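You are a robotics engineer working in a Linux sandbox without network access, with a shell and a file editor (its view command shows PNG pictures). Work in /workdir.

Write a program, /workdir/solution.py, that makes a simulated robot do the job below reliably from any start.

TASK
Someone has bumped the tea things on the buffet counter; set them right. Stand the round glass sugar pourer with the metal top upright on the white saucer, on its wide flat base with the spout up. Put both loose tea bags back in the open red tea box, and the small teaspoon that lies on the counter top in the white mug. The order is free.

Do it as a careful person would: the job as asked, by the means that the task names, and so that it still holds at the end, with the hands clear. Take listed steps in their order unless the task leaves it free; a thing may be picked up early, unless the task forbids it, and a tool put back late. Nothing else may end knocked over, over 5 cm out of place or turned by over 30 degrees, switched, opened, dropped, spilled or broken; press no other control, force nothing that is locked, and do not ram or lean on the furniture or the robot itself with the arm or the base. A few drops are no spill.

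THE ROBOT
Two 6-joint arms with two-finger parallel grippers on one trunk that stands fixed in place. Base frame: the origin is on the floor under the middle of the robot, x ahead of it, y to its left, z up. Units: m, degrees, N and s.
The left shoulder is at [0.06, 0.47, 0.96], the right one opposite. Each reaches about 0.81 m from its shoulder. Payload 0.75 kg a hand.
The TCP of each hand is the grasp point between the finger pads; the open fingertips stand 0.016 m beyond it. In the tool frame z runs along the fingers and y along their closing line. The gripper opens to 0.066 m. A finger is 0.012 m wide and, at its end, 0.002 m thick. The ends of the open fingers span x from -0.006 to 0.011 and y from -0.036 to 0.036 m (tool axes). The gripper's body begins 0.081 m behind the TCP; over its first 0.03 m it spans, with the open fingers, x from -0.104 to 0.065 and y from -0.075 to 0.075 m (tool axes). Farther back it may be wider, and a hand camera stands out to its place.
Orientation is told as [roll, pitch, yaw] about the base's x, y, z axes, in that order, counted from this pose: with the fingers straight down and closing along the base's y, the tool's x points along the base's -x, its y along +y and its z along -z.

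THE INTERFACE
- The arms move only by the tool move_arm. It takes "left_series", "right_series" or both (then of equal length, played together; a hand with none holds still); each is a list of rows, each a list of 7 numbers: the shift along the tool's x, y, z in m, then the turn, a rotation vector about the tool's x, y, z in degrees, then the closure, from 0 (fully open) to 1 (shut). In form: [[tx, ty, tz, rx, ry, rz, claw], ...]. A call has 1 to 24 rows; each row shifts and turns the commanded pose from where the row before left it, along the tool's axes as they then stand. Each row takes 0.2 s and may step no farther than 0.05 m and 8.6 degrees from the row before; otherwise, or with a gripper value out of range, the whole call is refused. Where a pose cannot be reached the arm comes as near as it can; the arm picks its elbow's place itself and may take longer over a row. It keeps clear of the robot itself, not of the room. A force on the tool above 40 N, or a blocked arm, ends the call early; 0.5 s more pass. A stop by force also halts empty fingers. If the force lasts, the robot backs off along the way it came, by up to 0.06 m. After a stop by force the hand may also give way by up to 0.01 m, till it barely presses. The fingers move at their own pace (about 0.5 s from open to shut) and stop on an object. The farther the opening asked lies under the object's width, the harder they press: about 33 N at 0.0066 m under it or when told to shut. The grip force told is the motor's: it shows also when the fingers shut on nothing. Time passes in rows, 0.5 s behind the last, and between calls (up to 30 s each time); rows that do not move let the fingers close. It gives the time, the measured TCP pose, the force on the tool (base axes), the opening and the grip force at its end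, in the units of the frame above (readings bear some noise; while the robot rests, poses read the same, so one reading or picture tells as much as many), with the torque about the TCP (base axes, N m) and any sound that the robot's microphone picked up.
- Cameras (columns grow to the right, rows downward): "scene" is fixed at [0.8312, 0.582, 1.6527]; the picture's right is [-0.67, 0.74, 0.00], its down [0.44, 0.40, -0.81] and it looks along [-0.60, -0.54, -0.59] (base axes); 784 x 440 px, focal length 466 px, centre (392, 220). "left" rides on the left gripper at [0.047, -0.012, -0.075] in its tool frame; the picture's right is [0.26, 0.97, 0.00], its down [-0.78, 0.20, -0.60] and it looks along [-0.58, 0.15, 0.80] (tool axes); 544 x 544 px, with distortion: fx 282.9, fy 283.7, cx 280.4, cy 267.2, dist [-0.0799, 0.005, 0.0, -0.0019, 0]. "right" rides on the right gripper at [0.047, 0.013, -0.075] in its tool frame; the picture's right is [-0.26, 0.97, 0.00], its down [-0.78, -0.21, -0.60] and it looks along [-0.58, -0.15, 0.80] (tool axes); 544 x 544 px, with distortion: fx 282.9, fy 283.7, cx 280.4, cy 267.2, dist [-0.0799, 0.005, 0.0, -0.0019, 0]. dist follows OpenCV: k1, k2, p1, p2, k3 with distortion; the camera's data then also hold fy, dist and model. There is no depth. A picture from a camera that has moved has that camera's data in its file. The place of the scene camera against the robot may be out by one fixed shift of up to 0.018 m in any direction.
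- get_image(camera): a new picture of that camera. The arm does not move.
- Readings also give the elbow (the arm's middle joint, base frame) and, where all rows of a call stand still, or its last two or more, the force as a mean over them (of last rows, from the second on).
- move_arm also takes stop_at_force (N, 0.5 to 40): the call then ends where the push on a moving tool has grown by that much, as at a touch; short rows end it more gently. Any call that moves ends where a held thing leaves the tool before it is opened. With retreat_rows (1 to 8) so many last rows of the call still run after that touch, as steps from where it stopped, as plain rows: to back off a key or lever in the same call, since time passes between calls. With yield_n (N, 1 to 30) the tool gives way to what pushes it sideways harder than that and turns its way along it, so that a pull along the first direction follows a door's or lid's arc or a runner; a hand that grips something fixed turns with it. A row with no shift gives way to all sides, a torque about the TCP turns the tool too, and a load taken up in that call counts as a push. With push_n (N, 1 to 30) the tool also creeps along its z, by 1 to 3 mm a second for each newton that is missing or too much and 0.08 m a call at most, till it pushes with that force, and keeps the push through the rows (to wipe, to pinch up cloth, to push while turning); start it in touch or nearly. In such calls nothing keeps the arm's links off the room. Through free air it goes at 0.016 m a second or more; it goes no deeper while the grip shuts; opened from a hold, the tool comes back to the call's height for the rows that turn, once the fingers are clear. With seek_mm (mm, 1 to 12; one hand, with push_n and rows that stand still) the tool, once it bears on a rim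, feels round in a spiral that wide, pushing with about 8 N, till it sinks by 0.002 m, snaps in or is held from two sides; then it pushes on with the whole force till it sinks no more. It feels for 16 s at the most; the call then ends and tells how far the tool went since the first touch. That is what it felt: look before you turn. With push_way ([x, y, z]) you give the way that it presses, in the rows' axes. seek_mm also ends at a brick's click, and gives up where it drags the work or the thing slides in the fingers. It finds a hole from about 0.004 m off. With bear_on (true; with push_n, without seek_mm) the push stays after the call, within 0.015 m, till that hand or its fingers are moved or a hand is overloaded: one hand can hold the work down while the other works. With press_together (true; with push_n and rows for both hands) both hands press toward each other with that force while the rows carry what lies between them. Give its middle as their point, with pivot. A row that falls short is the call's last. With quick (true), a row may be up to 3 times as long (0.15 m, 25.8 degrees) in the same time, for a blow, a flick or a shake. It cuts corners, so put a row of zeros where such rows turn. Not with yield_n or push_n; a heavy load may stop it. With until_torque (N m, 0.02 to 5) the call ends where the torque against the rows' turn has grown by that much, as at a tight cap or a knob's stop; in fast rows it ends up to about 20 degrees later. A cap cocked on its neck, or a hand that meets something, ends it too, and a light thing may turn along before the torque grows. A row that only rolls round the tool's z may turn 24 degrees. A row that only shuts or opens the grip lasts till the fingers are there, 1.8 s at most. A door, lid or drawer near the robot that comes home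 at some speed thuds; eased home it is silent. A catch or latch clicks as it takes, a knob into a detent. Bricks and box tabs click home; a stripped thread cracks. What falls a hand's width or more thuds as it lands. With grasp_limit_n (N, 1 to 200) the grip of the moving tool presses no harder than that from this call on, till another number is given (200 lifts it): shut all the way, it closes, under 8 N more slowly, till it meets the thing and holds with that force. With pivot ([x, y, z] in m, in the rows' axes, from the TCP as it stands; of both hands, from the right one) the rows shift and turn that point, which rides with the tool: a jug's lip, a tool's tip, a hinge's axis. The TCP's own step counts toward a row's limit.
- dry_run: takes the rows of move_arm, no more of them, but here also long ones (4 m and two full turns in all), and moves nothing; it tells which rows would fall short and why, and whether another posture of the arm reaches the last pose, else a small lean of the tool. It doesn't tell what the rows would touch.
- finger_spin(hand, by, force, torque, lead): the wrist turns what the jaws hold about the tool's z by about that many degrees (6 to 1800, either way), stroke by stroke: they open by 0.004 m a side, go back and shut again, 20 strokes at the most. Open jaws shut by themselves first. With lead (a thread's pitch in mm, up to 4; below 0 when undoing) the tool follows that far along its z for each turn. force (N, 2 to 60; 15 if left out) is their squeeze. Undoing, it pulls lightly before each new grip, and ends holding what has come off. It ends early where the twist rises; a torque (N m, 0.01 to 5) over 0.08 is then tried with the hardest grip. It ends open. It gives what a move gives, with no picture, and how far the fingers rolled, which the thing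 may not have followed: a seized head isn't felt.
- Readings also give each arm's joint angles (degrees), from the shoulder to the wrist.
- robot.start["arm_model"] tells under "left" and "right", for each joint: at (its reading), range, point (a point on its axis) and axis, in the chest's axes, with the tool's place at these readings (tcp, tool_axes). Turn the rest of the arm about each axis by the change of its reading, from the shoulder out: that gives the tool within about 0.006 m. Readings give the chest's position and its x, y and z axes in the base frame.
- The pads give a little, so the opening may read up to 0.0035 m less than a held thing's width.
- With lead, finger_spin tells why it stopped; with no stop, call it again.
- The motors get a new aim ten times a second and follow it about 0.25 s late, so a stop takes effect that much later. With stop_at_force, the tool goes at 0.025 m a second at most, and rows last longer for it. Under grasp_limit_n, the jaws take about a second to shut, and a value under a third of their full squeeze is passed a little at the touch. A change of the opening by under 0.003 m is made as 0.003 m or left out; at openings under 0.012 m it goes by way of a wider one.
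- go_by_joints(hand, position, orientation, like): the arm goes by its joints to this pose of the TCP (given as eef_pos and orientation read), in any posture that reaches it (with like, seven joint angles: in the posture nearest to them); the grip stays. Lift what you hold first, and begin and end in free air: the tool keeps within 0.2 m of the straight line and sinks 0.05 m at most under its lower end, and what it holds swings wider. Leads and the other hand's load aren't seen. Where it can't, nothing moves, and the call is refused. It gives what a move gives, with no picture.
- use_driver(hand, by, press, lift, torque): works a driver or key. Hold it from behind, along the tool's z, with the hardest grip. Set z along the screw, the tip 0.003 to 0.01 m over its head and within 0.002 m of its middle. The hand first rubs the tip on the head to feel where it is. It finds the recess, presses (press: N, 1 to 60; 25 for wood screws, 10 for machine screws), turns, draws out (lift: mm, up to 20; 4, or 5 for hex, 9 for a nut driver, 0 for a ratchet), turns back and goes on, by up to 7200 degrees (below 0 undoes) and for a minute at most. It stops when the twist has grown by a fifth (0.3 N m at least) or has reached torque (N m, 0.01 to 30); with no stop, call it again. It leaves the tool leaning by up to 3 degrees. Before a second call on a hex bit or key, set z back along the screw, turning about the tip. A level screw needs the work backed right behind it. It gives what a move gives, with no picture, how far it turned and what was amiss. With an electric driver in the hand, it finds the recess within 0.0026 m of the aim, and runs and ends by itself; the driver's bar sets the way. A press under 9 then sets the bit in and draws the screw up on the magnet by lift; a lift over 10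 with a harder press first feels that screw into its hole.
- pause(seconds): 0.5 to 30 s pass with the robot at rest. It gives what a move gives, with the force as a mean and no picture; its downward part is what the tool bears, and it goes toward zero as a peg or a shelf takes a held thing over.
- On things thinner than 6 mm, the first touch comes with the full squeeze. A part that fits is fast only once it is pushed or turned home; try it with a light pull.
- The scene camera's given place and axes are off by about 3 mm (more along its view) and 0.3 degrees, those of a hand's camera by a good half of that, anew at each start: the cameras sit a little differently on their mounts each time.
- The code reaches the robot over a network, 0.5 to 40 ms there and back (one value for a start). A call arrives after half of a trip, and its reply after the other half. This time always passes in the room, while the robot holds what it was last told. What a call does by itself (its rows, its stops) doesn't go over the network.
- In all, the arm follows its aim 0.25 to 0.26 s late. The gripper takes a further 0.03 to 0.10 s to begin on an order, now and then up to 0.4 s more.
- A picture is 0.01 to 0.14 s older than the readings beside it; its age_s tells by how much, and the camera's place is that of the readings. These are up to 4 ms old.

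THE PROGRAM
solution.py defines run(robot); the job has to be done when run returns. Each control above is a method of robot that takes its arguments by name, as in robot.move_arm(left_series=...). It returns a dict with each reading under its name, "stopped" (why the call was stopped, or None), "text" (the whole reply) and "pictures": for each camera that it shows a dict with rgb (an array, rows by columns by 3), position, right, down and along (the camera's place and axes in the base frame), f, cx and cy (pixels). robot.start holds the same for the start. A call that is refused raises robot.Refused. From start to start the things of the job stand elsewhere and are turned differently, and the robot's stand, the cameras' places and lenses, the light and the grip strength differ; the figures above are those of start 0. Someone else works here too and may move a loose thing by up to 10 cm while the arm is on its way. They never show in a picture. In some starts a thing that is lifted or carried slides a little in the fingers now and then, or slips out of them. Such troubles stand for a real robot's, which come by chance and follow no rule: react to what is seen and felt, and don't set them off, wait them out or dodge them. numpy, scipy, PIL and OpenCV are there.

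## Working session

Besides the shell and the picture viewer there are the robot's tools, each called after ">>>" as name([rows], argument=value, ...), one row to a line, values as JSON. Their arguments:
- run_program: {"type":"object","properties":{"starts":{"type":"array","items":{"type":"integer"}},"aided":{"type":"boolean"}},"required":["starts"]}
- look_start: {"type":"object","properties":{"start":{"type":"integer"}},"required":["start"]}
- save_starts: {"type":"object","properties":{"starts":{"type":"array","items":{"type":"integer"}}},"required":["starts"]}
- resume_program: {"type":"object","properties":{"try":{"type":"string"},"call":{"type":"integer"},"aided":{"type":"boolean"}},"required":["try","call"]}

Start 0 reads:
time: 0.0
left_eef_pos: [0.3006, 0.4695, 1.1577]
left_orientation: [0.1, 0.4, 0.1]
left_contact_force: [0.1, 0.6, -0.2]
left_ft_torque: [-0.01, 0.05, 0.02]
left_gripper_width: 0.066
left_finger_force: 0.0
left_joint angles: [0.2, -19.3, 0.0, 90.9, -0.1, 108.8, 0.2]
left_elbow: [0.0169, 0.47, 1.2631]
right_eef_pos: [0.3002, -0.4699, 1.1575]
right_orientation: [0.1, 0.4, 0.0]
right_contact_force: [0.5, 0.2, 0.5]
right_ft_torque: [-0.01, 0.03, 0.0]
right_gripper_width: 0.066
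right_finger_force: 0.1
right_joint angles: [0.0, -19.3, 0.0, 90.9, 0.1, 108.9, -0.1]
right_elbow: [0.0169, -0.4699, 1.263]
chest position: [-0.0001, -0.0, 0.9601]
chest axes: [[1.0, 0.0, 0.0], [0.0, 1.0, 0.0], [0.0, 0.0, 1.0]]
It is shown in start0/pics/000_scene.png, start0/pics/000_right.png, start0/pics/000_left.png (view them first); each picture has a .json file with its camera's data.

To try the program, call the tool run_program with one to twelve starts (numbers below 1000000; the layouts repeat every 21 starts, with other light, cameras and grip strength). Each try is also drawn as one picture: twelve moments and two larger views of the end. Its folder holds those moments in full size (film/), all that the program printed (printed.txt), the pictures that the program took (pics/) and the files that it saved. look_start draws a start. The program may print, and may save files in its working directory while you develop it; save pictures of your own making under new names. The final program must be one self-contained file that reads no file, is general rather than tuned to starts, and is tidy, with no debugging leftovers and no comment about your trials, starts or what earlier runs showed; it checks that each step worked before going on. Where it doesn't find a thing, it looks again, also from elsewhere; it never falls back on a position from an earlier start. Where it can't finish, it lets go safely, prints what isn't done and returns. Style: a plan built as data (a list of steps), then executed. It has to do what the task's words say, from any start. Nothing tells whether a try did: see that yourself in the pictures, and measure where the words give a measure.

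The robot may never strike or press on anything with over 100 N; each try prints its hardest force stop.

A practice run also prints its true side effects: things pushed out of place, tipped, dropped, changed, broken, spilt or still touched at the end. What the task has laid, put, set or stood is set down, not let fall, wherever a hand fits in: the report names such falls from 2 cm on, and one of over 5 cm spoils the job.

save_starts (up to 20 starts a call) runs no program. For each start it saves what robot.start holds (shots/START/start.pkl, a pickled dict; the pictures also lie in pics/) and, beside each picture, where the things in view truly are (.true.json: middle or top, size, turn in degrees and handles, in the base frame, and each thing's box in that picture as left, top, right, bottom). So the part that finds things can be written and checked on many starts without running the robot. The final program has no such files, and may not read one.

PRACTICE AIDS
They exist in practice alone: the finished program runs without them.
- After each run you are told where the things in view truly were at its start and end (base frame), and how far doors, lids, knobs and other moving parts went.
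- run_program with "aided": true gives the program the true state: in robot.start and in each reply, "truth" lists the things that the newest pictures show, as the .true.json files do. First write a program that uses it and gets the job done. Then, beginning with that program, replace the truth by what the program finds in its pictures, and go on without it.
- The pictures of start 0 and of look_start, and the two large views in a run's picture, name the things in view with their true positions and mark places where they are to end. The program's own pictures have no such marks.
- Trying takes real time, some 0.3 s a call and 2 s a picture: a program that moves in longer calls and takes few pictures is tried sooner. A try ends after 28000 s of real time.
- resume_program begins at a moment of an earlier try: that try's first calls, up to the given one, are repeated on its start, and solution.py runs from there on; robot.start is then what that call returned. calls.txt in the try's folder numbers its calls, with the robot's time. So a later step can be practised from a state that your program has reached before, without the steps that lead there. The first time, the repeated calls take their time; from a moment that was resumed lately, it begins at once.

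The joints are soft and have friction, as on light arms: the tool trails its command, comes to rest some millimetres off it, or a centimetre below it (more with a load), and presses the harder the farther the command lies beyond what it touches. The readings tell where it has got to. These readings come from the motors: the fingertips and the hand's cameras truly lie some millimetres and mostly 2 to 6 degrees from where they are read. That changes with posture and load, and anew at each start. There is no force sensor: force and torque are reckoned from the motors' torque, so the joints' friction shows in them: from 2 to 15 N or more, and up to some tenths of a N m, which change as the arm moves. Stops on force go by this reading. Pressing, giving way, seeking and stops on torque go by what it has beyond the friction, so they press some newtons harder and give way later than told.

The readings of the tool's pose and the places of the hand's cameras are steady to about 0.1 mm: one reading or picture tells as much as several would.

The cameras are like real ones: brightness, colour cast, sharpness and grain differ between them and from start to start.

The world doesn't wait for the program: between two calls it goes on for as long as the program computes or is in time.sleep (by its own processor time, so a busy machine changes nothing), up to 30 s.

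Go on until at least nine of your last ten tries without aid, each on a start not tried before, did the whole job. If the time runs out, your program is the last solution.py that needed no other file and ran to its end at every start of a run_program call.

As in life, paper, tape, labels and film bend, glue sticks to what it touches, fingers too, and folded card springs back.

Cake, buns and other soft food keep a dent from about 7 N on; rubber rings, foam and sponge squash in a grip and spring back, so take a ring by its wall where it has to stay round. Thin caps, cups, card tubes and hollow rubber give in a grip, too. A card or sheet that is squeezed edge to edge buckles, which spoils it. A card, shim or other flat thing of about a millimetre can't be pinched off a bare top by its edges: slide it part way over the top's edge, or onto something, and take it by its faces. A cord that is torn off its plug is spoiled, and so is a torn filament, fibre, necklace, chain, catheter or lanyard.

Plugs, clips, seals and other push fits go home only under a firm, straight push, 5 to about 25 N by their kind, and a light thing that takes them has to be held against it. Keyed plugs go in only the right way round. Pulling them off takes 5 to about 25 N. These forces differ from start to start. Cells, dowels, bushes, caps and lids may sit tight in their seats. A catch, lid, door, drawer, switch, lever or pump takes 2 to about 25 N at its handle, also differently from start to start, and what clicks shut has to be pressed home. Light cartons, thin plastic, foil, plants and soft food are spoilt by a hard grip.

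```bash
cd /workdir; ls -laR . | head -50; cat start0/pics/*.json; nproc; free -g; python3 -c "import cv2, numpy, scipy; print(cv2.__version__, numpy.__version__, scipy.__version__)"; pip list 2>/dev/null
```

```text
.:
total 16
drwxr-xr-x  4 agent agent 4096 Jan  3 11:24 .
drwxr-xr-x 22 root  root  4096 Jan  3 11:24 ..
drwxr-xr-x  2 agent agent 4096 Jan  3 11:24 pics
drwxr-xr-x  3 agent agent 4096 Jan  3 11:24 start0

./pics:
total 8
drwxr-xr-x 2 agent agent 4096 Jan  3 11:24 .
drwxr-xr-x 4 agent agent 4096 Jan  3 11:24 ..

./start0:
total 12
drwxr-xr-x 3 agent agent 4096 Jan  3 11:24 .
drwxr-xr-x 4 agent agent 4096 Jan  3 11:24 ..
drwxr-xr-x 2 agent agent 4096 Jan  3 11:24 pics

./start0/pics:
total 1384
drwxr-xr-x 2 agent agent   4096 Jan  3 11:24 .
drwxr-xr-x 3 agent agent   4096 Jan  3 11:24 ..
-rw-r--r-- 1 agent agent    273 Jan  1  1970 000_left.json
-rw-r--r-- 1 agent agent 479584 Jan  1  1970 000_left.png
-rw-r--r-- 1 agent agent    275 Jan  1  1970 000_right.json
-rw-r--r-- 1 agent agent 401403 Jan  1  1970 000_right.png
-rw-r--r-- 1 agent agent    197 Jan  1  1970 000_scene.json
-rw-r--r-- 1 agent agent 508718 Jan  1  1970 000_scene.png
{"position": [0.2537, 0.4568, 1.2341], "right": [-0.2577, 0.9662, 0.0034], "down": [0.7794, 0.2058, 0.5917], "along": [0.5711, 0.1551, -0.8061], "f": 282.9, "cx": 280.4, "cy": 267.2, "fy": 283.7, "dist": [-0.0799, 0.005, 0.0, -0.0019, 0], "model": "radial", "age_s": 0.015}{"position": [0.2536, -0.4585, 1.2325], "right": [0.2548, 0.967, -0.0001], "down": [0.7806, -0.2055, 0.5902], "along": [0.5708, -0.1505, -0.8072], "f": 282.9, "cx": 280.4, "cy": 267.2, "fy": 283.7, "dist": [-0.0799, 0.005, 0.0, -0.0019, 0], "model": "radial", "age_s": 0.036}{"position": [0.8312, 0.582, 1.6527], "right": [-0.6722, 0.7403, 0.0], "down": [0.4369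, 0.3967, -0.8073], "along": [-0.5977, -0.5427, -0.5901], "f": 466.0, "cx": 392.0, "cy": 220.0, "age_s": 0.034}2
               total        used        free      shared  buff/cache   available
Mem:               3           0           3           0           0           3
Swap:              0           0           0
4.12.0 2.3.5 1.16.1
```

View /workdir/start0/pics/000_scene.png

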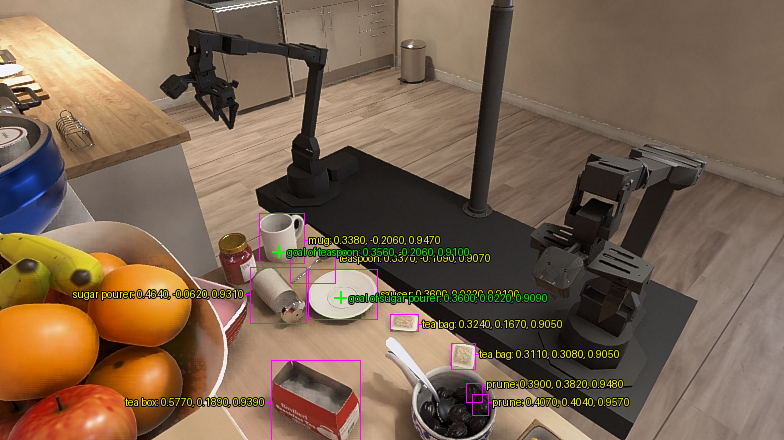

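View /workdir/start0/pics/000_right.png

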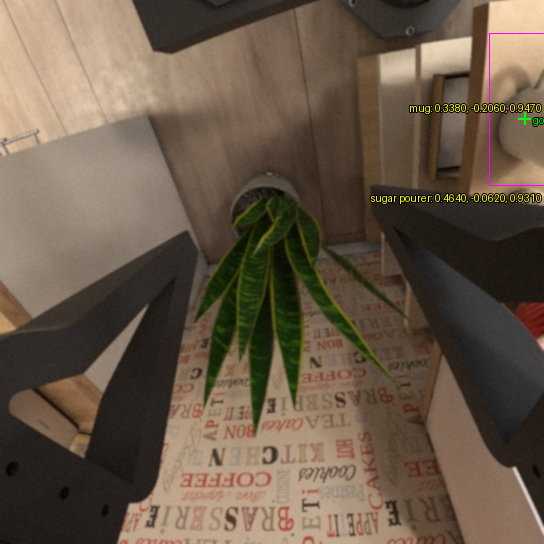

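View /workdir/start0/pics/000_left.png

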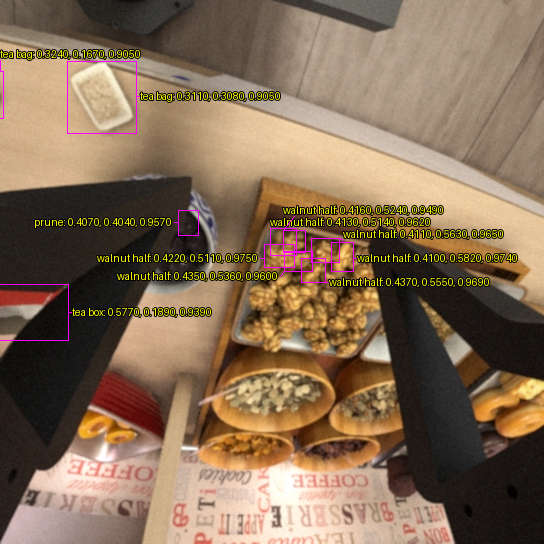

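>>> save_starts(starts=[0,1,2,3,4,5,6,7,8,9,10,11,12,13,14,15,16,17,18,19])

```text
shots/0: start.pkl, pics/000_scene.true.json, pics/000_right.true.json, pics/000_left.true.json
shots/1: start.pkl, pics/000_scene.true.json, pics/000_right.true.json, pics/000_left.true.json
shots/2: start.pkl, pics/000_scene.true.json, pics/000_right.true.json, pics/000_left.true.json
shots/3: start.pkl, pics/000_scene.true.json, pics/000_right.true.json, pics/000_left.true.json
shots/4: start.pkl, pics/000_scene.true.json, pics/000_right.true.json, pics/000_left.true.json
shots/5: start.pkl, pics/000_scene.true.json, pics/000_right.true.json, pics/000_left.true.json
shots/6: start.pkl, pics/000_scene.true.json, pics/000_right.true.json, pics/000_left.true.json
shots/7: start.pkl, pics/000_scene.true.json, pics/000_right.true.json, pics/000_left.true.json
shots/8: start.pkl, pics/000_scene.true.json, pics/000_right.true.json, pics/000_left.true.json
shots/9: start.pkl, pics/000_scene.true.json, pics/000_right.true.json, pics/000_left.true.json
shots/10: start.pkl, pics/000_scene.true.json, pics/000_right.true.json, pics/000_left.true.json
shots/11: start.pkl, pics/000_scene.true.json, pics/000_right.true.json, pics/000_left.true.json
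shots/12: start.pkl, pics/000_scene.true.json, pics/000_right.true.json, pics/000_left.true.json
shots/13: start.pkl, pics/000_scene.true.json, pics/000_right.true.json, pics/000_left.true.json
shots/14: start.pkl, pics/000_scene.true.json, pics/000_right.true.json, pics/000_left.true.json
shots/15: start.pkl, pics/000_scene.true.json, pics/000_right.true.json, pics/000_left.true.json
shots/16: start.pkl, pics/000_scene.true.json, pics/000_right.true.json, pics/000_left.true.json
shots/17: start.pkl, pics/000_scene.true.json, pics/000_right.true.json, pics/000_left.true.json
shots/18: start.pkl, pics/000_scene.true.json, pics/000_right.true.json, pics/000_left.true.json
shots/19: start.pkl, pics/000_scene.true.json, pics/000_right.true.json, pics/000_left.true.json
```

```bash
cd /workdir; ls -R shots | head -40; cat shots/0/pics/*scene*.true.json
```

```text
shots:
0
1
10
11
12
13
14
15
16
17
18
19
2
3
4
5
6
7
8
9

shots/0:
pics
start.pkl

shots/0/pics:
000_left.json
000_left.png
000_left.true.json
000_right.json
000_right.png
000_right.true.json
000_scene.json
000_scene.png
000_scene.true.json

shots/1:
pics
start.pkl
{"time_s": 0.0, "things": [{"name": "sugar pourer", "centre": [0.464, -0.062, 0.931], "size": [0.068, 0.068, 0.135], "yaw": 169.0, "tilt": 93, "foot_top_z": [0.88, 0.981], "box": [250, 267, 306, 323]}, {"name": "saucer", "centre": [0.36, 0.022, 0.91], "size": [0.15, 0.148, 0.02], "yaw": -93.0, "tilt": 0, "foot_top_z": [0.9, 0.92], "box": [308, 269, 377, 319]}, {"name": "tea bag", "centre": [0.324, 0.167, 0.905], "size": [0.044, 0.056, 0.01], "yaw": 35.0, "tilt": 0, "foot_top_z": [0.9, 0.91], "box": [390, 314, 418, 331]}, {"name": "tea box", "centre": [0.577, 0.189, 0.939], "size": [0.14, 0.066, 0.078], "yaw": 104.0, "tilt": 0, "foot_top_z": [0.9, 0.978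], "box": [271, 360, 360, 440]}, {"name": "tea bag", "centre": [0.311, 0.308, 0.905], "size": [0.044, 0.056, 0.01], "yaw": -61.0, "tilt": 0, "foot_top_z": [0.9, 0.91], "box": [451, 343, 475, 369]}, {"name": "teaspoon", "centre": [0.337, -0.109, 0.907], "size": [0.14, 0.029, 0.014], "yaw": -177.0, "tilt": 0, "foot_top_z": [0.9, 0.914], "handles": [[0.356, -0.108, 0.907]], "box": [290, 249, 335, 283]}, {"name": "mug", "centre": [0.338, -0.206, 0.947], "size": [0.116, 0.078, 0.095], "yaw": -179.0, "tilt": 0, "foot_top_z": [0.9, 0.995], "handles": [[0.285, -0.207, 0.955]], "box": [259, 213, 304, 263]}, {"name": "walnut half", "centre": [0.422, 0.511, 0.975], "size": [0.035, 0.028, 0.016], "yaw": -88.0, "tilt": 30, "foot_top_z": [0.957, 0.993]}, {"name": "walnut half", "centre": [0.413, 0.514, 0.962], "size": [0.036, 0.029, 0.016], "yaw": -170.0, "tilt": 17, "foot_top_z": [0.949, 0.974]}, {"name": "prune", "centre": [0.407, 0.404, 0.957], "size": [0.037, 0.026, 0.018], "yaw": -153.0, "tilt": 7, "foot_top_z": [0.946, 0.968], "box": [472, 394, 488, 415]}, {"name": "walnut half", "centre": [0.411, 0.563, 0.965], "size": [0.035, 0.028, 0.016], "yaw": -108.0, "tilt": 19, "foot_top_z": [0.951, 0.98]}, {"name": "walnut half", "centre": [0.41, 0.582, 0.974], "size": [0.036, 0.028, 0.016], "yaw": -179.0, "tilt": 38, "foot_top_z": [0.957, 0.991]}, {"name": "walnut half", "centre": [0.416, 0.524, 0.949], "size": [0.036, 0.028, 0.016], "yaw": 116.0, "tilt": 36, "foot_top_z": [0.93, 0.968]}, {"name": "prune", "centre": [0.39, 0.382, 0.948], "size": [0.035, 0.026, 0.018], "yaw": -114.0, "tilt": 19, "foot_top_z": [0.933, 0.964], "box": [466, 383, 482, 402]}, {"name": "walnut half", "centre": [0.437, 0.555, 0.969], "size": [0.036, 0.029, 0.016], "yaw": 123.0, "tilt": 105, "foot_top_z": [0.944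, 0.993]}, {"name": "walnut half", "centre": [0.435, 0.536, 0.96], "size": [0.036, 0.029, 0.016], "yaw": -51.0, "tilt": 21, "foot_top_z": [0.945, 0.974]}]}
```

>>> save_starts(starts=[20,21,22,23,24,25,26,27,28,29,30,31,32,33,34,35,36,37,38,39])

```text
shots/20: start.pkl, pics/000_scene.true.json, pics/000_right.true.json, pics/000_left.true.json
shots/21: start.pkl, pics/000_scene.true.json, pics/000_right.true.json, pics/000_left.true.json
shots/22: start.pkl, pics/000_scene.true.json, pics/000_right.true.json, pics/000_left.true.json
shots/23: start.pkl, pics/000_scene.true.json, pics/000_right.true.json, pics/000_left.true.json
shots/24: start.pkl, pics/000_scene.true.json, pics/000_right.true.json, pics/000_left.true.json
shots/25: start.pkl, pics/000_scene.true.json, pics/000_right.true.json, pics/000_left.true.json
shots/26: start.pkl, pics/000_scene.true.json, pics/000_right.true.json, pics/000_left.true.json
shots/27: start.pkl, pics/000_scene.true.json, pics/000_right.true.json, pics/000_left.true.json
shots/28: start.pkl, pics/000_scene.true.json, pics/000_right.true.json, pics/000_left.true.json
shots/29: start.pkl, pics/000_scene.true.json, pics/000_right.true.json, pics/000_left.true.json
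shots/30: start.pkl, pics/000_scene.true.json, pics/000_right.true.json, pics/000_left.true.json
shots/31: start.pkl, pics/000_scene.true.json, pics/000_right.true.json, pics/000_left.true.json
shots/32: start.pkl, pics/000_scene.true.json, pics/000_right.true.json, pics/000_left.true.json
shots/33: start.pkl, pics/000_scene.true.json, pics/000_right.true.json, pics/000_left.true.json
shots/34: start.pkl, pics/000_scene.true.json, pics/000_right.true.json, pics/000_left.true.json
shots/35: start.pkl, pics/000_scene.true.json, pics/000_right.true.json, pics/000_left.true.json
shots/36: start.pkl, pics/000_scene.true.json, pics/000_right.true.json, pics/000_left.true.json
shots/37: start.pkl, pics/000_scene.true.json, pics/000_right.true.json, pics/000_left.true.json
shots/38: start.pkl, pics/000_scene.true.json, pics/000_right.true.json, pics/000_left.true.json
shots/39: start.pkl, pics/000_scene.true.json, pics/000_right.true.json, pics/000_left.true.json
```

```bash
cd /workdir; cat > summ.py <<'E'
import json,sys,pickle,numpy as np
for s in range(40):
    T=json.load(open(f'shots/{s}/pics/000_scene.true.json'))['things']
    c=json.load(open(f'shots/{s}/pics/000_scene.json'))
    print(s,c['position'],c['along'],c['f'])
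    for t in T:
        if t['name'] in('prune','walnut half'):continue
        print('    ',t['name'],t['centre'],t['size'],t['yaw'],t['tilt'],t.get('handles',''), 'box' in t)
E
python3 summ.py | head -200; python3 -c "
import pickle,pprint
d=pickle.load(open('shots/0/start.pkl','rb'))
for k,v in d.items():
    if k=='pictures':
        for c,p in v.items(): print(c,{a:(b if a!='rgb' else b.shape) for a,b in p.items()})
    else: print(k,v)
"
```

```text
0 [0.8312, 0.582, 1.6527] [-0.5977, -0.5427, -0.5901] 466.0
     sugar pourer [0.464, -0.062, 0.931] [0.068, 0.068, 0.135] 169.0 93  True
     saucer [0.36, 0.022, 0.91] [0.15, 0.148, 0.02] -93.0 0  True
     tea bag [0.324, 0.167, 0.905] [0.044, 0.056, 0.01] 35.0 0  True
     tea box [0.577, 0.189, 0.939] [0.14, 0.066, 0.078] 104.0 0  True
     tea bag [0.311, 0.308, 0.905] [0.044, 0.056, 0.01] -61.0 0  True
     teaspoon [0.337, -0.109, 0.907] [0.14, 0.029, 0.014] -177.0 0 [[0.356, -0.108, 0.907]] True
     mug [0.338, -0.206, 0.947] [0.116, 0.078, 0.095] -179.0 0 [[0.285, -0.207, 0.955]] True
1 [0.159, -0.5854, 1.8559] [0.148, 0.6123, -0.7766] 604.4
     sugar pourer [0.468, -0.023, 0.931] [0.068, 0.068, 0.135] 178.0 93  True
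     saucer [0.32, 0.047, 0.91] [0.15, 0.148, 0.02] -83.0 0  True
     tea bag [0.316, 0.196, 0.905] [0.044, 0.056, 0.01] -81.0 0  True
     tea box [0.452, 0.129, 0.939] [0.14, 0.066, 0.078] 95.0 0  True
     tea bag [0.262, 0.29, 0.905] [0.044, 0.056, 0.01] 85.0 0  True
     teaspoon [0.349, -0.069, 0.907] [0.14, 0.029, 0.014] 4.0 0 [[0.33, -0.07, 0.907]] True
     mug [0.317, -0.186, 0.947] [0.116, 0.078, 0.095] 85.0 0 [[0.321, -0.133, 0.955]] True
2 [-0.148, -0.5736, 1.6281] [0.579, 0.6164, -0.5337] 540.5
     sugar pourer [0.577, -0.141, 0.931] [0.068, 0.068, 0.135] -180.0 93  True
     saucer [0.423, -0.068, 0.91] [0.15, 0.148, 0.02] 114.0 0  True
     tea bag [0.497, 0.074, 0.905] [0.044, 0.056, 0.01] -88.0 0  True
     tea box [0.63, 0.093, 0.939] [0.14, 0.066, 0.078] -78.0 0  True
     tea bag [0.348, 0.25, 0.905] [0.044, 0.056, 0.01] 78.0 0  True
     teaspoon [0.459, -0.19, 0.907] [0.14, 0.029, 0.014] 6.0 0 [[0.44, -0.192, 0.907]] True
     mug [0.487, -0.281, 0.947] [0.116, 0.078, 0.095] 150.0 0 [[0.44, -0.254, 0.955]] True
3 [0.922, -0.2446, 1.8498] [-0.5771, 0.1845, -0.7955] 604.4
     sugar pourer [0.551, -0.077, 0.93] [0.068, 0.068, 0.135] 150.0 93  True
     saucer [0.461, 0.016, 0.91] [0.15, 0.148, 0.02] 170.0 0  True
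     tea bag [0.425, 0.139, 0.905] [0.044, 0.056, 0.01] -106.0 0  True
     tea box [0.552, 0.136, 0.939] [0.14, 0.066, 0.078] -6.0 0  True
     tea bag [0.382, 0.232, 0.905] [0.044, 0.056, 0.01] 62.0 0  True
     teaspoon [0.429, -0.13, 0.907] [0.14, 0.029, 0.014] -2.0 0 [[0.409, -0.129, 0.907]] True
     mug [0.414, -0.219, 0.947] [0.116, 0.078, 0.095] -96.0 0 [[0.409, -0.273, 0.955]] True
4 [0.2291, 0.5399, 1.8936] [0.1274, -0.606, -0.7852] 457.9
     sugar pourer [0.534, -0.085, 0.931] [0.068, 0.068, 0.135] 169.0 93  True
     saucer [0.392, 0.02, 0.91] [0.15, 0.148, 0.02] 177.0 0  True
     tea bag [0.419, 0.14, 0.905] [0.044, 0.056, 0.01] 179.0 0  True
     tea box [0.552, 0.128, 0.939] [0.14, 0.066, 0.078] -5.0 0  True
     tea bag [0.382, 0.233, 0.905] [0.044, 0.056, 0.01] -103.0 0  True
     teaspoon [0.433, -0.106, 0.907] [0.14, 0.029, 0.014] 180.0 0 [[0.452, -0.106, 0.907]] True
     mug [0.363, -0.201, 0.947] [0.116, 0.078, 0.095] 31.0 0 [[0.409, -0.173, 0.955]] True
5 [-0.2004, -0.479, 1.6722] [0.6558, 0.492, -0.5726] 553.5
     sugar pourer [0.591, -0.181, 0.931] [0.068, 0.068, 0.135] 170.0 93  True
     saucer [0.439, -0.096, 0.91] [0.15, 0.148, 0.02] -96.0 0  True
     tea bag [0.469, 0.055, 0.905] [0.044, 0.056, 0.01] 67.0 0  True
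     tea box [0.604, 0.032, 0.939] [0.14, 0.066, 0.078] -4.0 0  True
     tea bag [0.444, 0.258, 0.905] [0.044, 0.056, 0.01] 18.0 0  True
     teaspoon [0.467, -0.208, 0.907] [0.14, 0.029, 0.014] -4.0 0 [[0.447, -0.207, 0.907]] True
     mug [0.429, -0.313, 0.947] [0.116, 0.078, 0.095] -143.0 0 [[0.387, -0.345, 0.955]] True
6 [0.6721, -0.6636, 1.7183] [-0.3742, 0.5659, -0.7346] 492.8
     sugar pourer [0.561, -0.204, 0.931] [0.068, 0.068, 0.135] 172.0 93  True
     saucer [0.406, -0.133, 0.91] [0.15, 0.148, 0.02] 85.0 0  True
     tea bag [0.398, 0.006, 0.905] [0.044, 0.056, 0.01] 60.0 0  True
     tea box [0.534, 0.008, 0.939] [0.14, 0.066, 0.078] 4.0 0  True
     tea bag [0.345, 0.198, 0.905] [0.044, 0.056, 0.01] 46.0 0  True
     teaspoon [0.468, -0.271, 0.907] [0.14, 0.029, 0.014] 13.0 0 [[0.45, -0.276, 0.907]] True
     mug [0.408, -0.383, 0.947] [0.116, 0.078, 0.095] -10.0 0 [[0.461, -0.392, 0.955]] True
7 [0.9086, -0.4923, 1.7261] [-0.5993, 0.4515, -0.661] 604.4
     sugar pourer [0.516, -0.011, 0.931] [0.068, 0.068, 0.135] -180.0 93  True
     saucer [0.383, 0.076, 0.91] [0.15, 0.148, 0.02] -178.0 0  True
     tea bag [0.358, 0.201, 0.905] [0.044, 0.056, 0.01] 8.0 0  True
     tea box [0.582, 0.217, 0.939] [0.14, 0.066, 0.078] -176.0 0  True
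     tea bag [0.296, 0.327, 0.905] [0.044, 0.056, 0.01] 162.0 0  True
     teaspoon [0.399, -0.061, 0.907] [0.14, 0.029, 0.014] 6.0 0 [[0.379, -0.063, 0.907]] True
     mug [0.455, -0.173, 0.947] [0.116, 0.078, 0.095] -76.0 0 [[0.468, -0.225, 0.955]] True
8 [-0.1107, -0.3292, 1.8734] [0.4888, 0.3262, -0.8091] 604.4
     sugar pourer [0.575, -0.198, 0.93] [0.068, 0.068, 0.135] -22.0 93  True
     saucer [0.412, -0.113, 0.91] [0.15, 0.148, 0.02] 5.0 0  True
     tea bag [0.337, 0.072, 0.905] [0.044, 0.056, 0.01] 81.0 0  True
     tea box [0.517, 0.028, 0.939] [0.14, 0.066, 0.078] -1.0 0  True
     tea bag [0.34, 0.251, 0.905] [0.044, 0.056, 0.01] -19.0 0  True
     teaspoon [0.325, -0.308, 0.907] [0.14, 0.029, 0.014] -94.0 0 [[0.327, -0.289, 0.907]] True
     mug [0.417, -0.347, 0.947] [0.116, 0.078, 0.095] -175.0 0 [[0.363, -0.352, 0.955]] True
9 [-0.0911, -0.538, 1.7283] [0.4992, 0.548, -0.6712] 519.6
     sugar pourer [0.583, -0.133, 0.931] [0.068, 0.068, 0.135] 14.0 93  True
     saucer [0.447, -0.041, 0.91] [0.15, 0.148, 0.02] -179.0 0  True
     tea bag [0.421, 0.101, 0.905] [0.044, 0.056, 0.01] -66.0 0  True
     tea box [0.632, 0.084, 0.939] [0.14, 0.066, 0.078] -3.0 0  True
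     tea bag [0.389, 0.276, 0.905] [0.044, 0.056, 0.01] -147.0 0  True
     teaspoon [0.42, -0.13, 0.907] [0.14, 0.029, 0.014] -152.0 18 [[0.437, -0.121, 0.907]] True
     mug [0.443, -0.282, 0.947] [0.116, 0.078, 0.095] -77.0 0 [[0.455, -0.334, 0.955]] True
10 [0.8797, -0.3553, 1.8064] [-0.5744, 0.3761, -0.727] 604.4
     sugar pourer [0.477, 0.008, 0.931] [0.068, 0.068, 0.135] 177.0 93  True
     saucer [0.329, 0.076, 0.91] [0.15, 0.148, 0.02] 10.0 0  True
     tea bag [0.306, 0.209, 0.905] [0.044, 0.056, 0.01] -106.0 0  True
     tea box [0.464, 0.221, 0.939] [0.14, 0.066, 0.078] 3.0 0  True
     tea bag [0.274, 0.39, 0.905] [0.044, 0.056, 0.01] -70.0 0  True
     teaspoon [0.357, -0.035, 0.907] [0.14, 0.029, 0.014] 3.0 0 [[0.338, -0.036, 0.907]] True
     mug [0.385, -0.163, 0.947] [0.116, 0.078, 0.095] -34.0 0 [[0.43, -0.192, 0.955]] True
11 [0.7993, -0.6502, 1.6659] [-0.4948, 0.5724, -0.6539] 566.7
     sugar pourer [0.582, -0.125, 0.931] [0.068, 0.068, 0.135] -179.0 93  True
     saucer [0.475, -0.054, 0.91] [0.15, 0.148, 0.02] -169.0 0  True
     tea bag [0.433, 0.097, 0.905] [0.044, 0.056, 0.01] 89.0 0  True
     tea box [0.555, 0.087, 0.939] [0.14, 0.066, 0.078] 7.0 0  True
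     tea bag [0.366, 0.168, 0.905] [0.044, 0.056, 0.01] -98.0 0  True
     teaspoon [0.465, -0.175, 0.907] [0.14, 0.029, 0.014] 7.0 0 [[0.445, -0.177, 0.907]] True
     mug [0.452, -0.287, 0.947] [0.116, 0.078, 0.095] -109.0 0 [[0.434, -0.337, 0.955]] True
12 [-0.0381, 0.5336, 1.7922] [0.4409, -0.559, -0.7022] 419.2
     sugar pourer [0.521, -0.052, 0.931] [0.068, 0.068, 0.135] 176.0 93  True
     saucer [0.42, 0.027, 0.91] [0.15, 0.148, 0.02] -170.0 0  True
     tea bag [0.39, 0.159, 0.905] [0.044, 0.056, 0.01] 62.0 0  True
     tea box [0.592, 0.166, 0.939] [0.14, 0.066, 0.078] -96.0 0  True
     tea bag [0.331, 0.273, 0.905] [0.044, 0.056, 0.01] -55.0 0  True
     teaspoon [0.37, -0.089, 0.907] [0.14, 0.029, 0.014] -177.0 0 [[0.389, -0.088, 0.907]] True
     mug [0.422, -0.21, 0.947] [0.116, 0.078, 0.095] -33.0 0 [[0.467, -0.24, 0.955]] True
13 [0.3846, 0.691, 1.7613] [-0.0713, -0.7502, -0.6573] 454.3
     sugar pourer [0.516, -0.129, 0.931] [0.068, 0.068, 0.135] 167.0 93  True
     saucer [0.411, -0.022, 0.91] [0.15, 0.148, 0.02] -97.0 0  True
     tea bag [0.363, 0.141, 0.905] [0.044, 0.056, 0.01] 142.0 0  True
     tea box [0.539, 0.083, 0.939] [0.14, 0.066, 0.078] -7.0 0  True
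     tea bag [0.381, 0.248, 0.905] [0.044, 0.056, 0.01] 16.0 0  True
     teaspoon [0.354, -0.153, 0.907] [0.14, 0.029, 0.014] -17.0 0 [[0.336, -0.148, 0.907]] True
     mug [0.392, -0.253, 0.947] [0.116, 0.078, 0.095] -21.0 0 [[0.442, -0.272, 0.955]] True
14 [0.7914, 0.6091, 1.6989] [-0.4903, -0.6125, -0.62] 509.7
     sugar pourer [0.546, -0.042, 0.93] [0.068, 0.068, 0.135] 178.0 93  True
     saucer [0.445, 0.03, 0.91] [0.15, 0.148, 0.02] -1.0 0  True
     tea bag [0.409, 0.178, 0.905] [0.044, 0.056, 0.01] -47.0 0  True
     tea box [0.53, 0.171, 0.939] [0.14, 0.066, 0.078] 3.0 0  True
     tea bag [0.346, 0.323, 0.905] [0.044, 0.056, 0.01] -90.0 0  True
     teaspoon [0.41, -0.093, 0.907] [0.14, 0.029, 0.014] 178.0 0 [[0.43, -0.094, 0.907]] True
     mug [0.441, -0.198, 0.947] [0.116, 0.078, 0.095] -47.0 0 [[0.478, -0.238, 0.955]] True
15 [0.8734, 0.0219, 1.9062] [-0.5407, -0.0175, -0.841] 568.8
     sugar pourer [0.559, -0.055, 0.93] [0.068, 0.068, 0.135] -10.0 93  True
     saucer [0.396, 0.034, 0.91] [0.15, 0.148, 0.02] -77.0 0  True
     tea bag [0.379, 0.157, 0.905] [0.044, 0.056, 0.01] 66.0 0  True
     tea box [0.544, 0.166, 0.939] [0.14, 0.066, 0.078] 9.0 0  True
     tea bag [0.321, 0.267, 0.905] [0.044, 0.056, 0.01] -64.0 0  True
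     teaspoon [0.368, -0.072, 0.907] [0.14, 0.029, 0.014] -1.0 0 [[0.349, -0.072, 0.907]] True
     mug [0.383, -0.175, 0.947] [0.116, 0.078, 0.095] -100.0 0 [[0.374, -0.228, 0.955]] True
16 [-0.0118, -0.3837, 1.9099] [0.3993, 0.4161, -0.8169] 604.4
     sugar pourer [0.536, -0.086, 0.931] [0.068, 0.068, 0.135] 166.0 93  True
     saucer [0.441, -0.01, 0.91] [0.15, 0.148, 0.02] -177.0 0  True
     tea bag [0.351, 0.163, 0.905] [0.044, 0.056, 0.01] -167.0 0  True
     tea box [0.528, 0.128, 0.939] [0.14, 0.066, 0.078] -1.0 0  True
     tea bag [0.352, 0.242, 0.905] [0.044, 0.056, 0.01] -59.0 0  True
     teaspoon [0.368, -0.118, 0.907] [0.14, 0.029, 0.014] -179.0 0 [[0.388, -0.118, 0.907]] True
     mug [0.392, -0.223, 0.947] [0.116, 0.078, 0.095] 141.0 0 [[0.35, -0.189, 0.955]] True
17 [0.2372, 0.5656, 1.8875] [0.2212, -0.6093, -0.7615] 439.9
     sugar pourer [0.613, -0.111, 0.931] [0.068, 0.068, 0.135] 168.0 93  True
     saucer [0.49, 0.026, 0.91] [0.15, 0.148, 0.02] 102.0 0  True
     tea bag [0.464, 0.169, 0.905] [0.044, 0.056, 0.01] -99.0 0  True
     tea box [0.686, 0.088, 0.939] [0.14, 0.066, 0.078] -173.0 0  True
     tea bag [0.48, 0.272, 0.905] [0.044, 0.056, 0.01] 178.0 0  True
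     teaspoon [0.453, -0.128, 0.907] [0.14, 0.029, 0.014] 173.0 0 [[0.472, -0.13, 0.907]] True
     mug [0.452, -0.265, 0.947] [0.116, 0.078, 0.095] -169.0 0 [[0.399, -0.275, 0.955]] True
18 [0.5322, 0.7535, 1.6618] [-0.1841, -0.7744, -0.6053] 454.5
     sugar pourer [0.556, 0.033, 0.931] [0.068, 0.068, 0.135] 24.0 93  True
     saucer [0.44, 0.109, 0.91] [0.15, 0.148, 0.02] -175.0 0  True
     tea bag [0.397, 0.236, 0.905] [0.044, 0.056, 0.01] -86.0 0  True
     tea box [0.51, 0.244, 0.939] [0.14, 0.066, 0.078] 5.0 0  True
     tea bag [0.322, 0.319, 0.905] [0.044, 0.056, 0.01] 84.0 0  True
     teaspoon [0.44, -0.027, 0.907] [0.14, 0.029, 0.014] 19.0 0 [[0.421, -0.033, 0.907]] True
     mug [0.399, -0.142, 0.947] [0.116, 0.078, 0.095] 97.0 0 [[0.393, -0.089, 0.955]] True
19 [-0.2281, 0.2973, 1.8052] [0.6507, -0.2807, -0.7056] 472.1
     sugar pourer [0.499, 0.055, 0.931] [0.068, 0.068, 0.135] 173.0 93  True
     saucer [0.358, 0.146, 0.91] [0.15, 0.148, 0.02] -1.0 0  True
     tea bag [0.368, 0.274, 0.905] [0.044, 0.056, 0.01] 70.0 0  True
     tea box [0.591, 0.271, 0.939] [0.14, 0.066, 0.078] 113.0 0  True
     tea bag [0.324, 0.362, 0.905] [0.044, 0.056, 0.01] 44.0 0  True
     teaspoon [0.392, 0.0, 0.907] [0.14, 0.029, 0.014] 177.0 0 [[0.412, -0.001, 0.907]] True
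     mug [0.376, -0.106, 0.947] [0.116, 0.078, 0.095] 141.0 0 [[0.334, -0.072, 0.955]] True
     prune spoon [0.45, 0.431, 0.962] [0.194, 0.042, 0.02] -82.0 34  True
20 [0.3286, -0.6901, 1.7967] [0.0954, 0.6838, -0.7234] 578.2
     sugar pourer [0.615, -0.058, 0.93] [0.068, 0.068, 0.135] 162.0 93  True
     saucer [0.487, -0.02, 0.91] [0.15, 0.148, 0.02] -95.0 0  True
     tea bag [0.457, 0.098, 0.905] [0.044, 0.056, 0.01] -101.0 0  True
     tea box [0.612, 0.09, 0.939] [0.14, 0.066, 0.078] -5.0 0  True
     tea bag [0.451, 0.247, 0.905] [0.044, 0.056, 0.01] -107.0 0  True
     teaspoon [0.556, -0.139, 0.907] [0.14, 0.029, 0.014] 169.0 5 [[0.575, -0.143, 0.907]] True
     mug [0.405, -0.241, 0.947] [0.116, 0.078, 0.095] -93.0 0 [[0.402, -0.295, 0.955]] True
21 [0.6703, 0.617, 1.7424] [-0.418, -0.605, -0.6777] 450.0
     sugar pourer [0.464, -0.062, 0.931] [0.068, 0.068, 0.135] 169.0 93  True
     saucer [0.36, 0.022, 0.91] [0.15, 0.148, 0.02] -93.0 0  True
     tea bag [0.324, 0.167, 0.905] [0.044, 0.056, 0.01] 35.0 0  True
     tea box [0.577, 0.189, 0.939] [0.14, 0.066, 0.078] 104.0 0  True
     tea bag [0.311, 0.308, 0.905] [0.044, 0.056, 0.01] -61.0 0  True
     teaspoon [0.337, -0.109, 0.907] [0.14, 0.029, 0.014] -177.0 0 [[0.356, -0.108, 0.907]] True
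     mug [0.338, -0.206, 0.947] [0.116, 0.078, 0.095] -179.0 0 [[0.285, -0.207, 0.955]] True
22 [0.0311, -0.6334, 1.7749] [0.251, 0.6267, -0.7377] 488.6
     sugar pourer [0.468, -0.023, 0.931] [0.068, 0.068, 0.135] 178.0 93  True
     saucer [0.32, 0.047, 0.91] [0.15, 0.148, 0.02] -83.0 0  True
     tea bag [0.316, 0.196, 0.905] [0.044, 0.056, 0.01] -81.0 0  True
     tea box [0.452, 0.129, 0.939] [0.14, 0.066, 0.078] 95.0 0  True
     tea bag [0.262, 0.29, 0.905] [0.044, 0.056, 0.01] 85.0 0  True
     teaspoon [0.349, -0.069, 0.907] [0.14, 0.029, 0.014] 4.0 0 [[0.33, -0.07, 0.907]] True
     mug [0.317, -0.186, 0.947] [0.116, 0.078, 0.095] 85.0 0 [[0.321, -0.133, 0.955]] True
23 [0.0199, -0.4462, 1.8777] [0.4094, 0.4694, -0.7823] 604.4
     sugar pourer [0.577, -0.141, 0.931] [0.068, 0.068, 0.135] -180.0 93  True
     saucer [0.423, -0.068, 0.91] [0.15, 0.148, 0.02] 114.0 0  True
     tea bag [0.497, 0.074, 0.905] [0.044, 0.056, 0.01] -88.0 0  True
     tea box [0.63, 0.093, 0.939] [0.14, 0.066, 0.078] -78.0 0  True
     tea bag [0.348, 0.25, 0.905] [0.044, 0.056, 0.01] 78.0 0  True
     teaspoon [0.459, -0.19, 0.907] [0.14, 0.029, 0.014] 6.0 0 [[0.44, -0.192, 0.907]] True
     mug [0.487, -0.281, 0.947] [0.116, 0.078, 0.095] 150.0 0 [[0.44, -0.254, 0.955]] True
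24 [0.7653, -0.4243, 1.8745] [-0.4211, 0.4139, -0.807] 582.2
     sugar pourer [0.551, -0.077, 0.93] [0.068, 0.068, 0.135] 150.0 93  True
     saucer [0.461, 0.016, 0.91] [0.15, 0.148, 0.02] 170.0 0  True
     tea bag [0.425, 0.139, 0.905] [0.044, 0.056, 0.01] -106.0 0  True
     tea box [0.552, 0.136, 0.939] [0.14, 0.066, 0.078] -6.0 0  True
     tea bag [0.382, 0.232, 0.905] [0.044, 0.056, 0.01] 62.0 0  True
     teaspoon [0.429, -0.13, 0.907] [0.14, 0.029, 0.014] -2.0 0 [[0.409, -0.129, 0.907]] True
stopped None
text time: 0.0
left_eef_pos: [0.3006, 0.4695, 1.1577]
left_orientation: [0.1, 0.4, 0.1]
left_contact_force: [0.1, 0.6, -0.2]
left_ft_torque: [-0.01, 0.05, 0.02]
left_gripper_width: 0.066
left_finger_force: 0.0
left_joint angles: [0.2, -19.3, 0.0, 90.9, -0.1, 108.8, 0.2]
left_elbow: [0.0169, 0.47, 1.2631]
right_eef_pos: [0.3002, -0.4699, 1.1575]
right_orientation: [0.1, 0.4, 0.0]
right_contact_force: [0.5, 0.2, 0.5]
right_ft_torque: [-0.01, 0.03, 0.0]
right_gripper_width: 0.066
right_finger_force: 0.1
right_joint angles: [0.0, -19.3, 0.0, 90.9, 0.1, 108.9, -0.1]
right_elbow: [0.0169, -0.4699, 1.263]
chest position: [-0.0001, -0.0, 0.9601]
chest axes: [[1.0, 0.0, 0.0], [0.0, 1.0, 0.0], [0.0, 0.0, 1.0]]
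time 0.0
left_eef_pos [0.3006, 0.4695, 1.1577]
left_orientation [0.1, 0.4, 0.1]
left_contact_force [0.1, 0.6, -0.2]
left_ft_torque [-0.01, 0.05, 0.02]
left_gripper_width 0.066
left_finger_force 0.0
left_joint angles [0.2, -19.3, 0.0, 90.9, -0.1, 108.8, 0.2]
left_elbow [0.0169, 0.47, 1.2631]
right_eef_pos [0.3002, -0.4699, 1.1575]
right_orientation [0.1, 0.4, 0.0]
right_contact_force [0.5, 0.2, 0.5]
right_ft_torque [-0.01, 0.03, 0.0]
right_gripper_width 0.066
right_finger_force 0.1
right_joint angles [0.0, -19.3, 0.0, 90.9, 0.1, 108.9, -0.1]
right_elbow [0.0169, -0.4699, 1.263]
chest position [-0.0001, -0.0, 0.9601]
chest axes [[1.0, 0.0, 0.0], [0.0, 1.0, 0.0], [0.0, 0.0, 1.0]]
scene {'position': array([0.8312, 0.582 , 1.6527]), 'right': array([-0.6722,  0.7403,  0.    ]), 'down': array([ 0.4369,  0.3967, -0.8073]), 'along': array([-0.5977, -0.5427, -0.5901]), 'f': 466.0, 'cx': 392.0, 'cy': 220.0, 'age_s': 0.034, 'rgb': (440, 784, 3)}
right {'position': array([ 0.2536, -0.4585,  1.2325]), 'right': array([ 2.548e-01,  9.670e-01, -1.000e-04]), 'down': array([ 0.7806, -0.2055,  0.5902]), 'along': array([ 0.5708, -0.1505, -0.8072]), 'f': 282.9, 'cx': 280.4, 'cy': 267.2, 'fy': 283.7, 'dist': array([-0.0799,  0.005 ,  0.    , -0.0019,  0.    ]), 'model': 'radial', 'age_s': 0.036, 'rgb': (544, 544, 3)}
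left {'position': array([0.2537, 0.4568, 1.2341]), 'right': array([-0.2577,  0.9662,  0.0034]), 'down': array([0.7794, 0.2058, 0.5917]), 'along': array([ 0.5711,  0.1551, -0.8061]), 'f': 282.9, 'cx': 280.4, 'cy': 267.2, 'fy': 283.7, 'dist': array([-0.0799,  0.005 ,  0.    , -0.0019,  0.    ]), 'model': 'radial', 'age_s': 0.015, 'rgb': (544, 544, 3)}
arm_model {'left': {'at': [0.19, -19.26, 0.0, 90.88, -0.09, 108.82, 0.17], 'range': [[-175.0, 175.0], [-104.0, 70.0], [0.0, 0.0], [2.0, 178.0], [-175.0, 175.0], [-105.0, 126.0], [-175.0, 175.0]], 'point': [[0.06, 0.47, -0.0481], [0.06, 0.47, 0.0], [0.06, 0.47, 0.0], [0.0173, 0.4701, 0.3029], [0.2071, 0.4695, 0.3659], [0.302, 0.4692, 0.3974], [0.3012, 0.4693, 0.2927]], 'axis': [[0.0, 0.0, -1.0], [0.0034, 1.0, 0.0], [0.0, 0.0, 0.0], [0.0034, 1.0, 0.0], [-0.949, 0.0032, -0.3153], [0.0029, 1.0, 0.0016], [0.0076, -0.0016, 1.0]], 'slides': [False, False, False, False, False, False, False], 'tcp': [0.3005, 0.4695, 0.1977], 'tool_axes': [[-1.0, -0.001, 0.0068], [-0.001, 1.0, 0.0016], [-0.0068, 0.0016, -1.0]]}, 'right': {'at': [-0.05, -19.3, 0.0, 90.93, 0.1, 108.85, -0.09], 'range': [[-175.0, 175.0], [-104.0, 70.0], [0.0, 0.0], [2.0, 178.0], [-175.0, 175.0], [-105.0, 126.0], [-175.0, 175.0]], 'point': [[0.06, -0.47, -0.048], [0.06, -0.47, 0.0], [0.06, -0.47, 0.0], [0.0171, -0.47, 0.3028], [0.2069, -0.4701, 0.3658], [0.3018, -0.4702, 0.3973], [0.3009, -0.47, 0.2926]], 'axis': [[0.0, 0.0, 1.0], [0.0008, 1.0, 0.0], [0.0, 0.0, 0.0], [0.0008, 1.0, 0.0], [0.9491, -0.0008, 0.3151], [0.0003, 1.0, 0.0017], [-0.0085, 0.0017, -1.0]], 'slides': [False, False, False, False, False, False, False], 'tcp': [0.3002, -0.4699, 0.1976], 'tool_axes': [[-1.0, -0.0004, 0.0077], [-0.0004, 1.0, 0.0017], [-0.0077, 0.0017, -1.0]]}}
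```

```bash
cd /workdir; cat > mont.py <<'E'
import sys,cv2,numpy as np
out=sys.argv[1]; cols=int(sys.argv[2]); sc=float(sys.argv[3])
ims=[]
for f in sys.argv[4:]:
    im=cv2.imread(f); im=cv2.resize(im,None,fx=sc,fy=sc,interpolation=cv2.INTER_AREA if sc<1 else cv2.INTER_CUBIC)
    cv2.putText(im,'/'.join(f.split('/')[-3::2]),(4,14),0,0.45,(0,255,255),1); ims.append(im)
h=max(i.shape[0] for i in ims); w=max(i.shape[1] for i in ims)
rows=(len(ims)+cols-1)//cols
M=np.zeros((rows*h,cols*w,3),np.uint8)
for k,i in enumerate(ims): M[k//cols*h:k//cols*h+i.shape[0],k%cols*w:k%cols*w+i.shape[1]]=i
cv2.imwrite(out,M)
E
python3 mont.py pics/m1.png 2 1 shots/{1,2,3,4,5,6}/pics/000_scene.png; python3 mont.py pics/m2.png 2 1 shots/{7,8,9,10,13,20}/pics/000_scene.png
```

```text
(no output)
```

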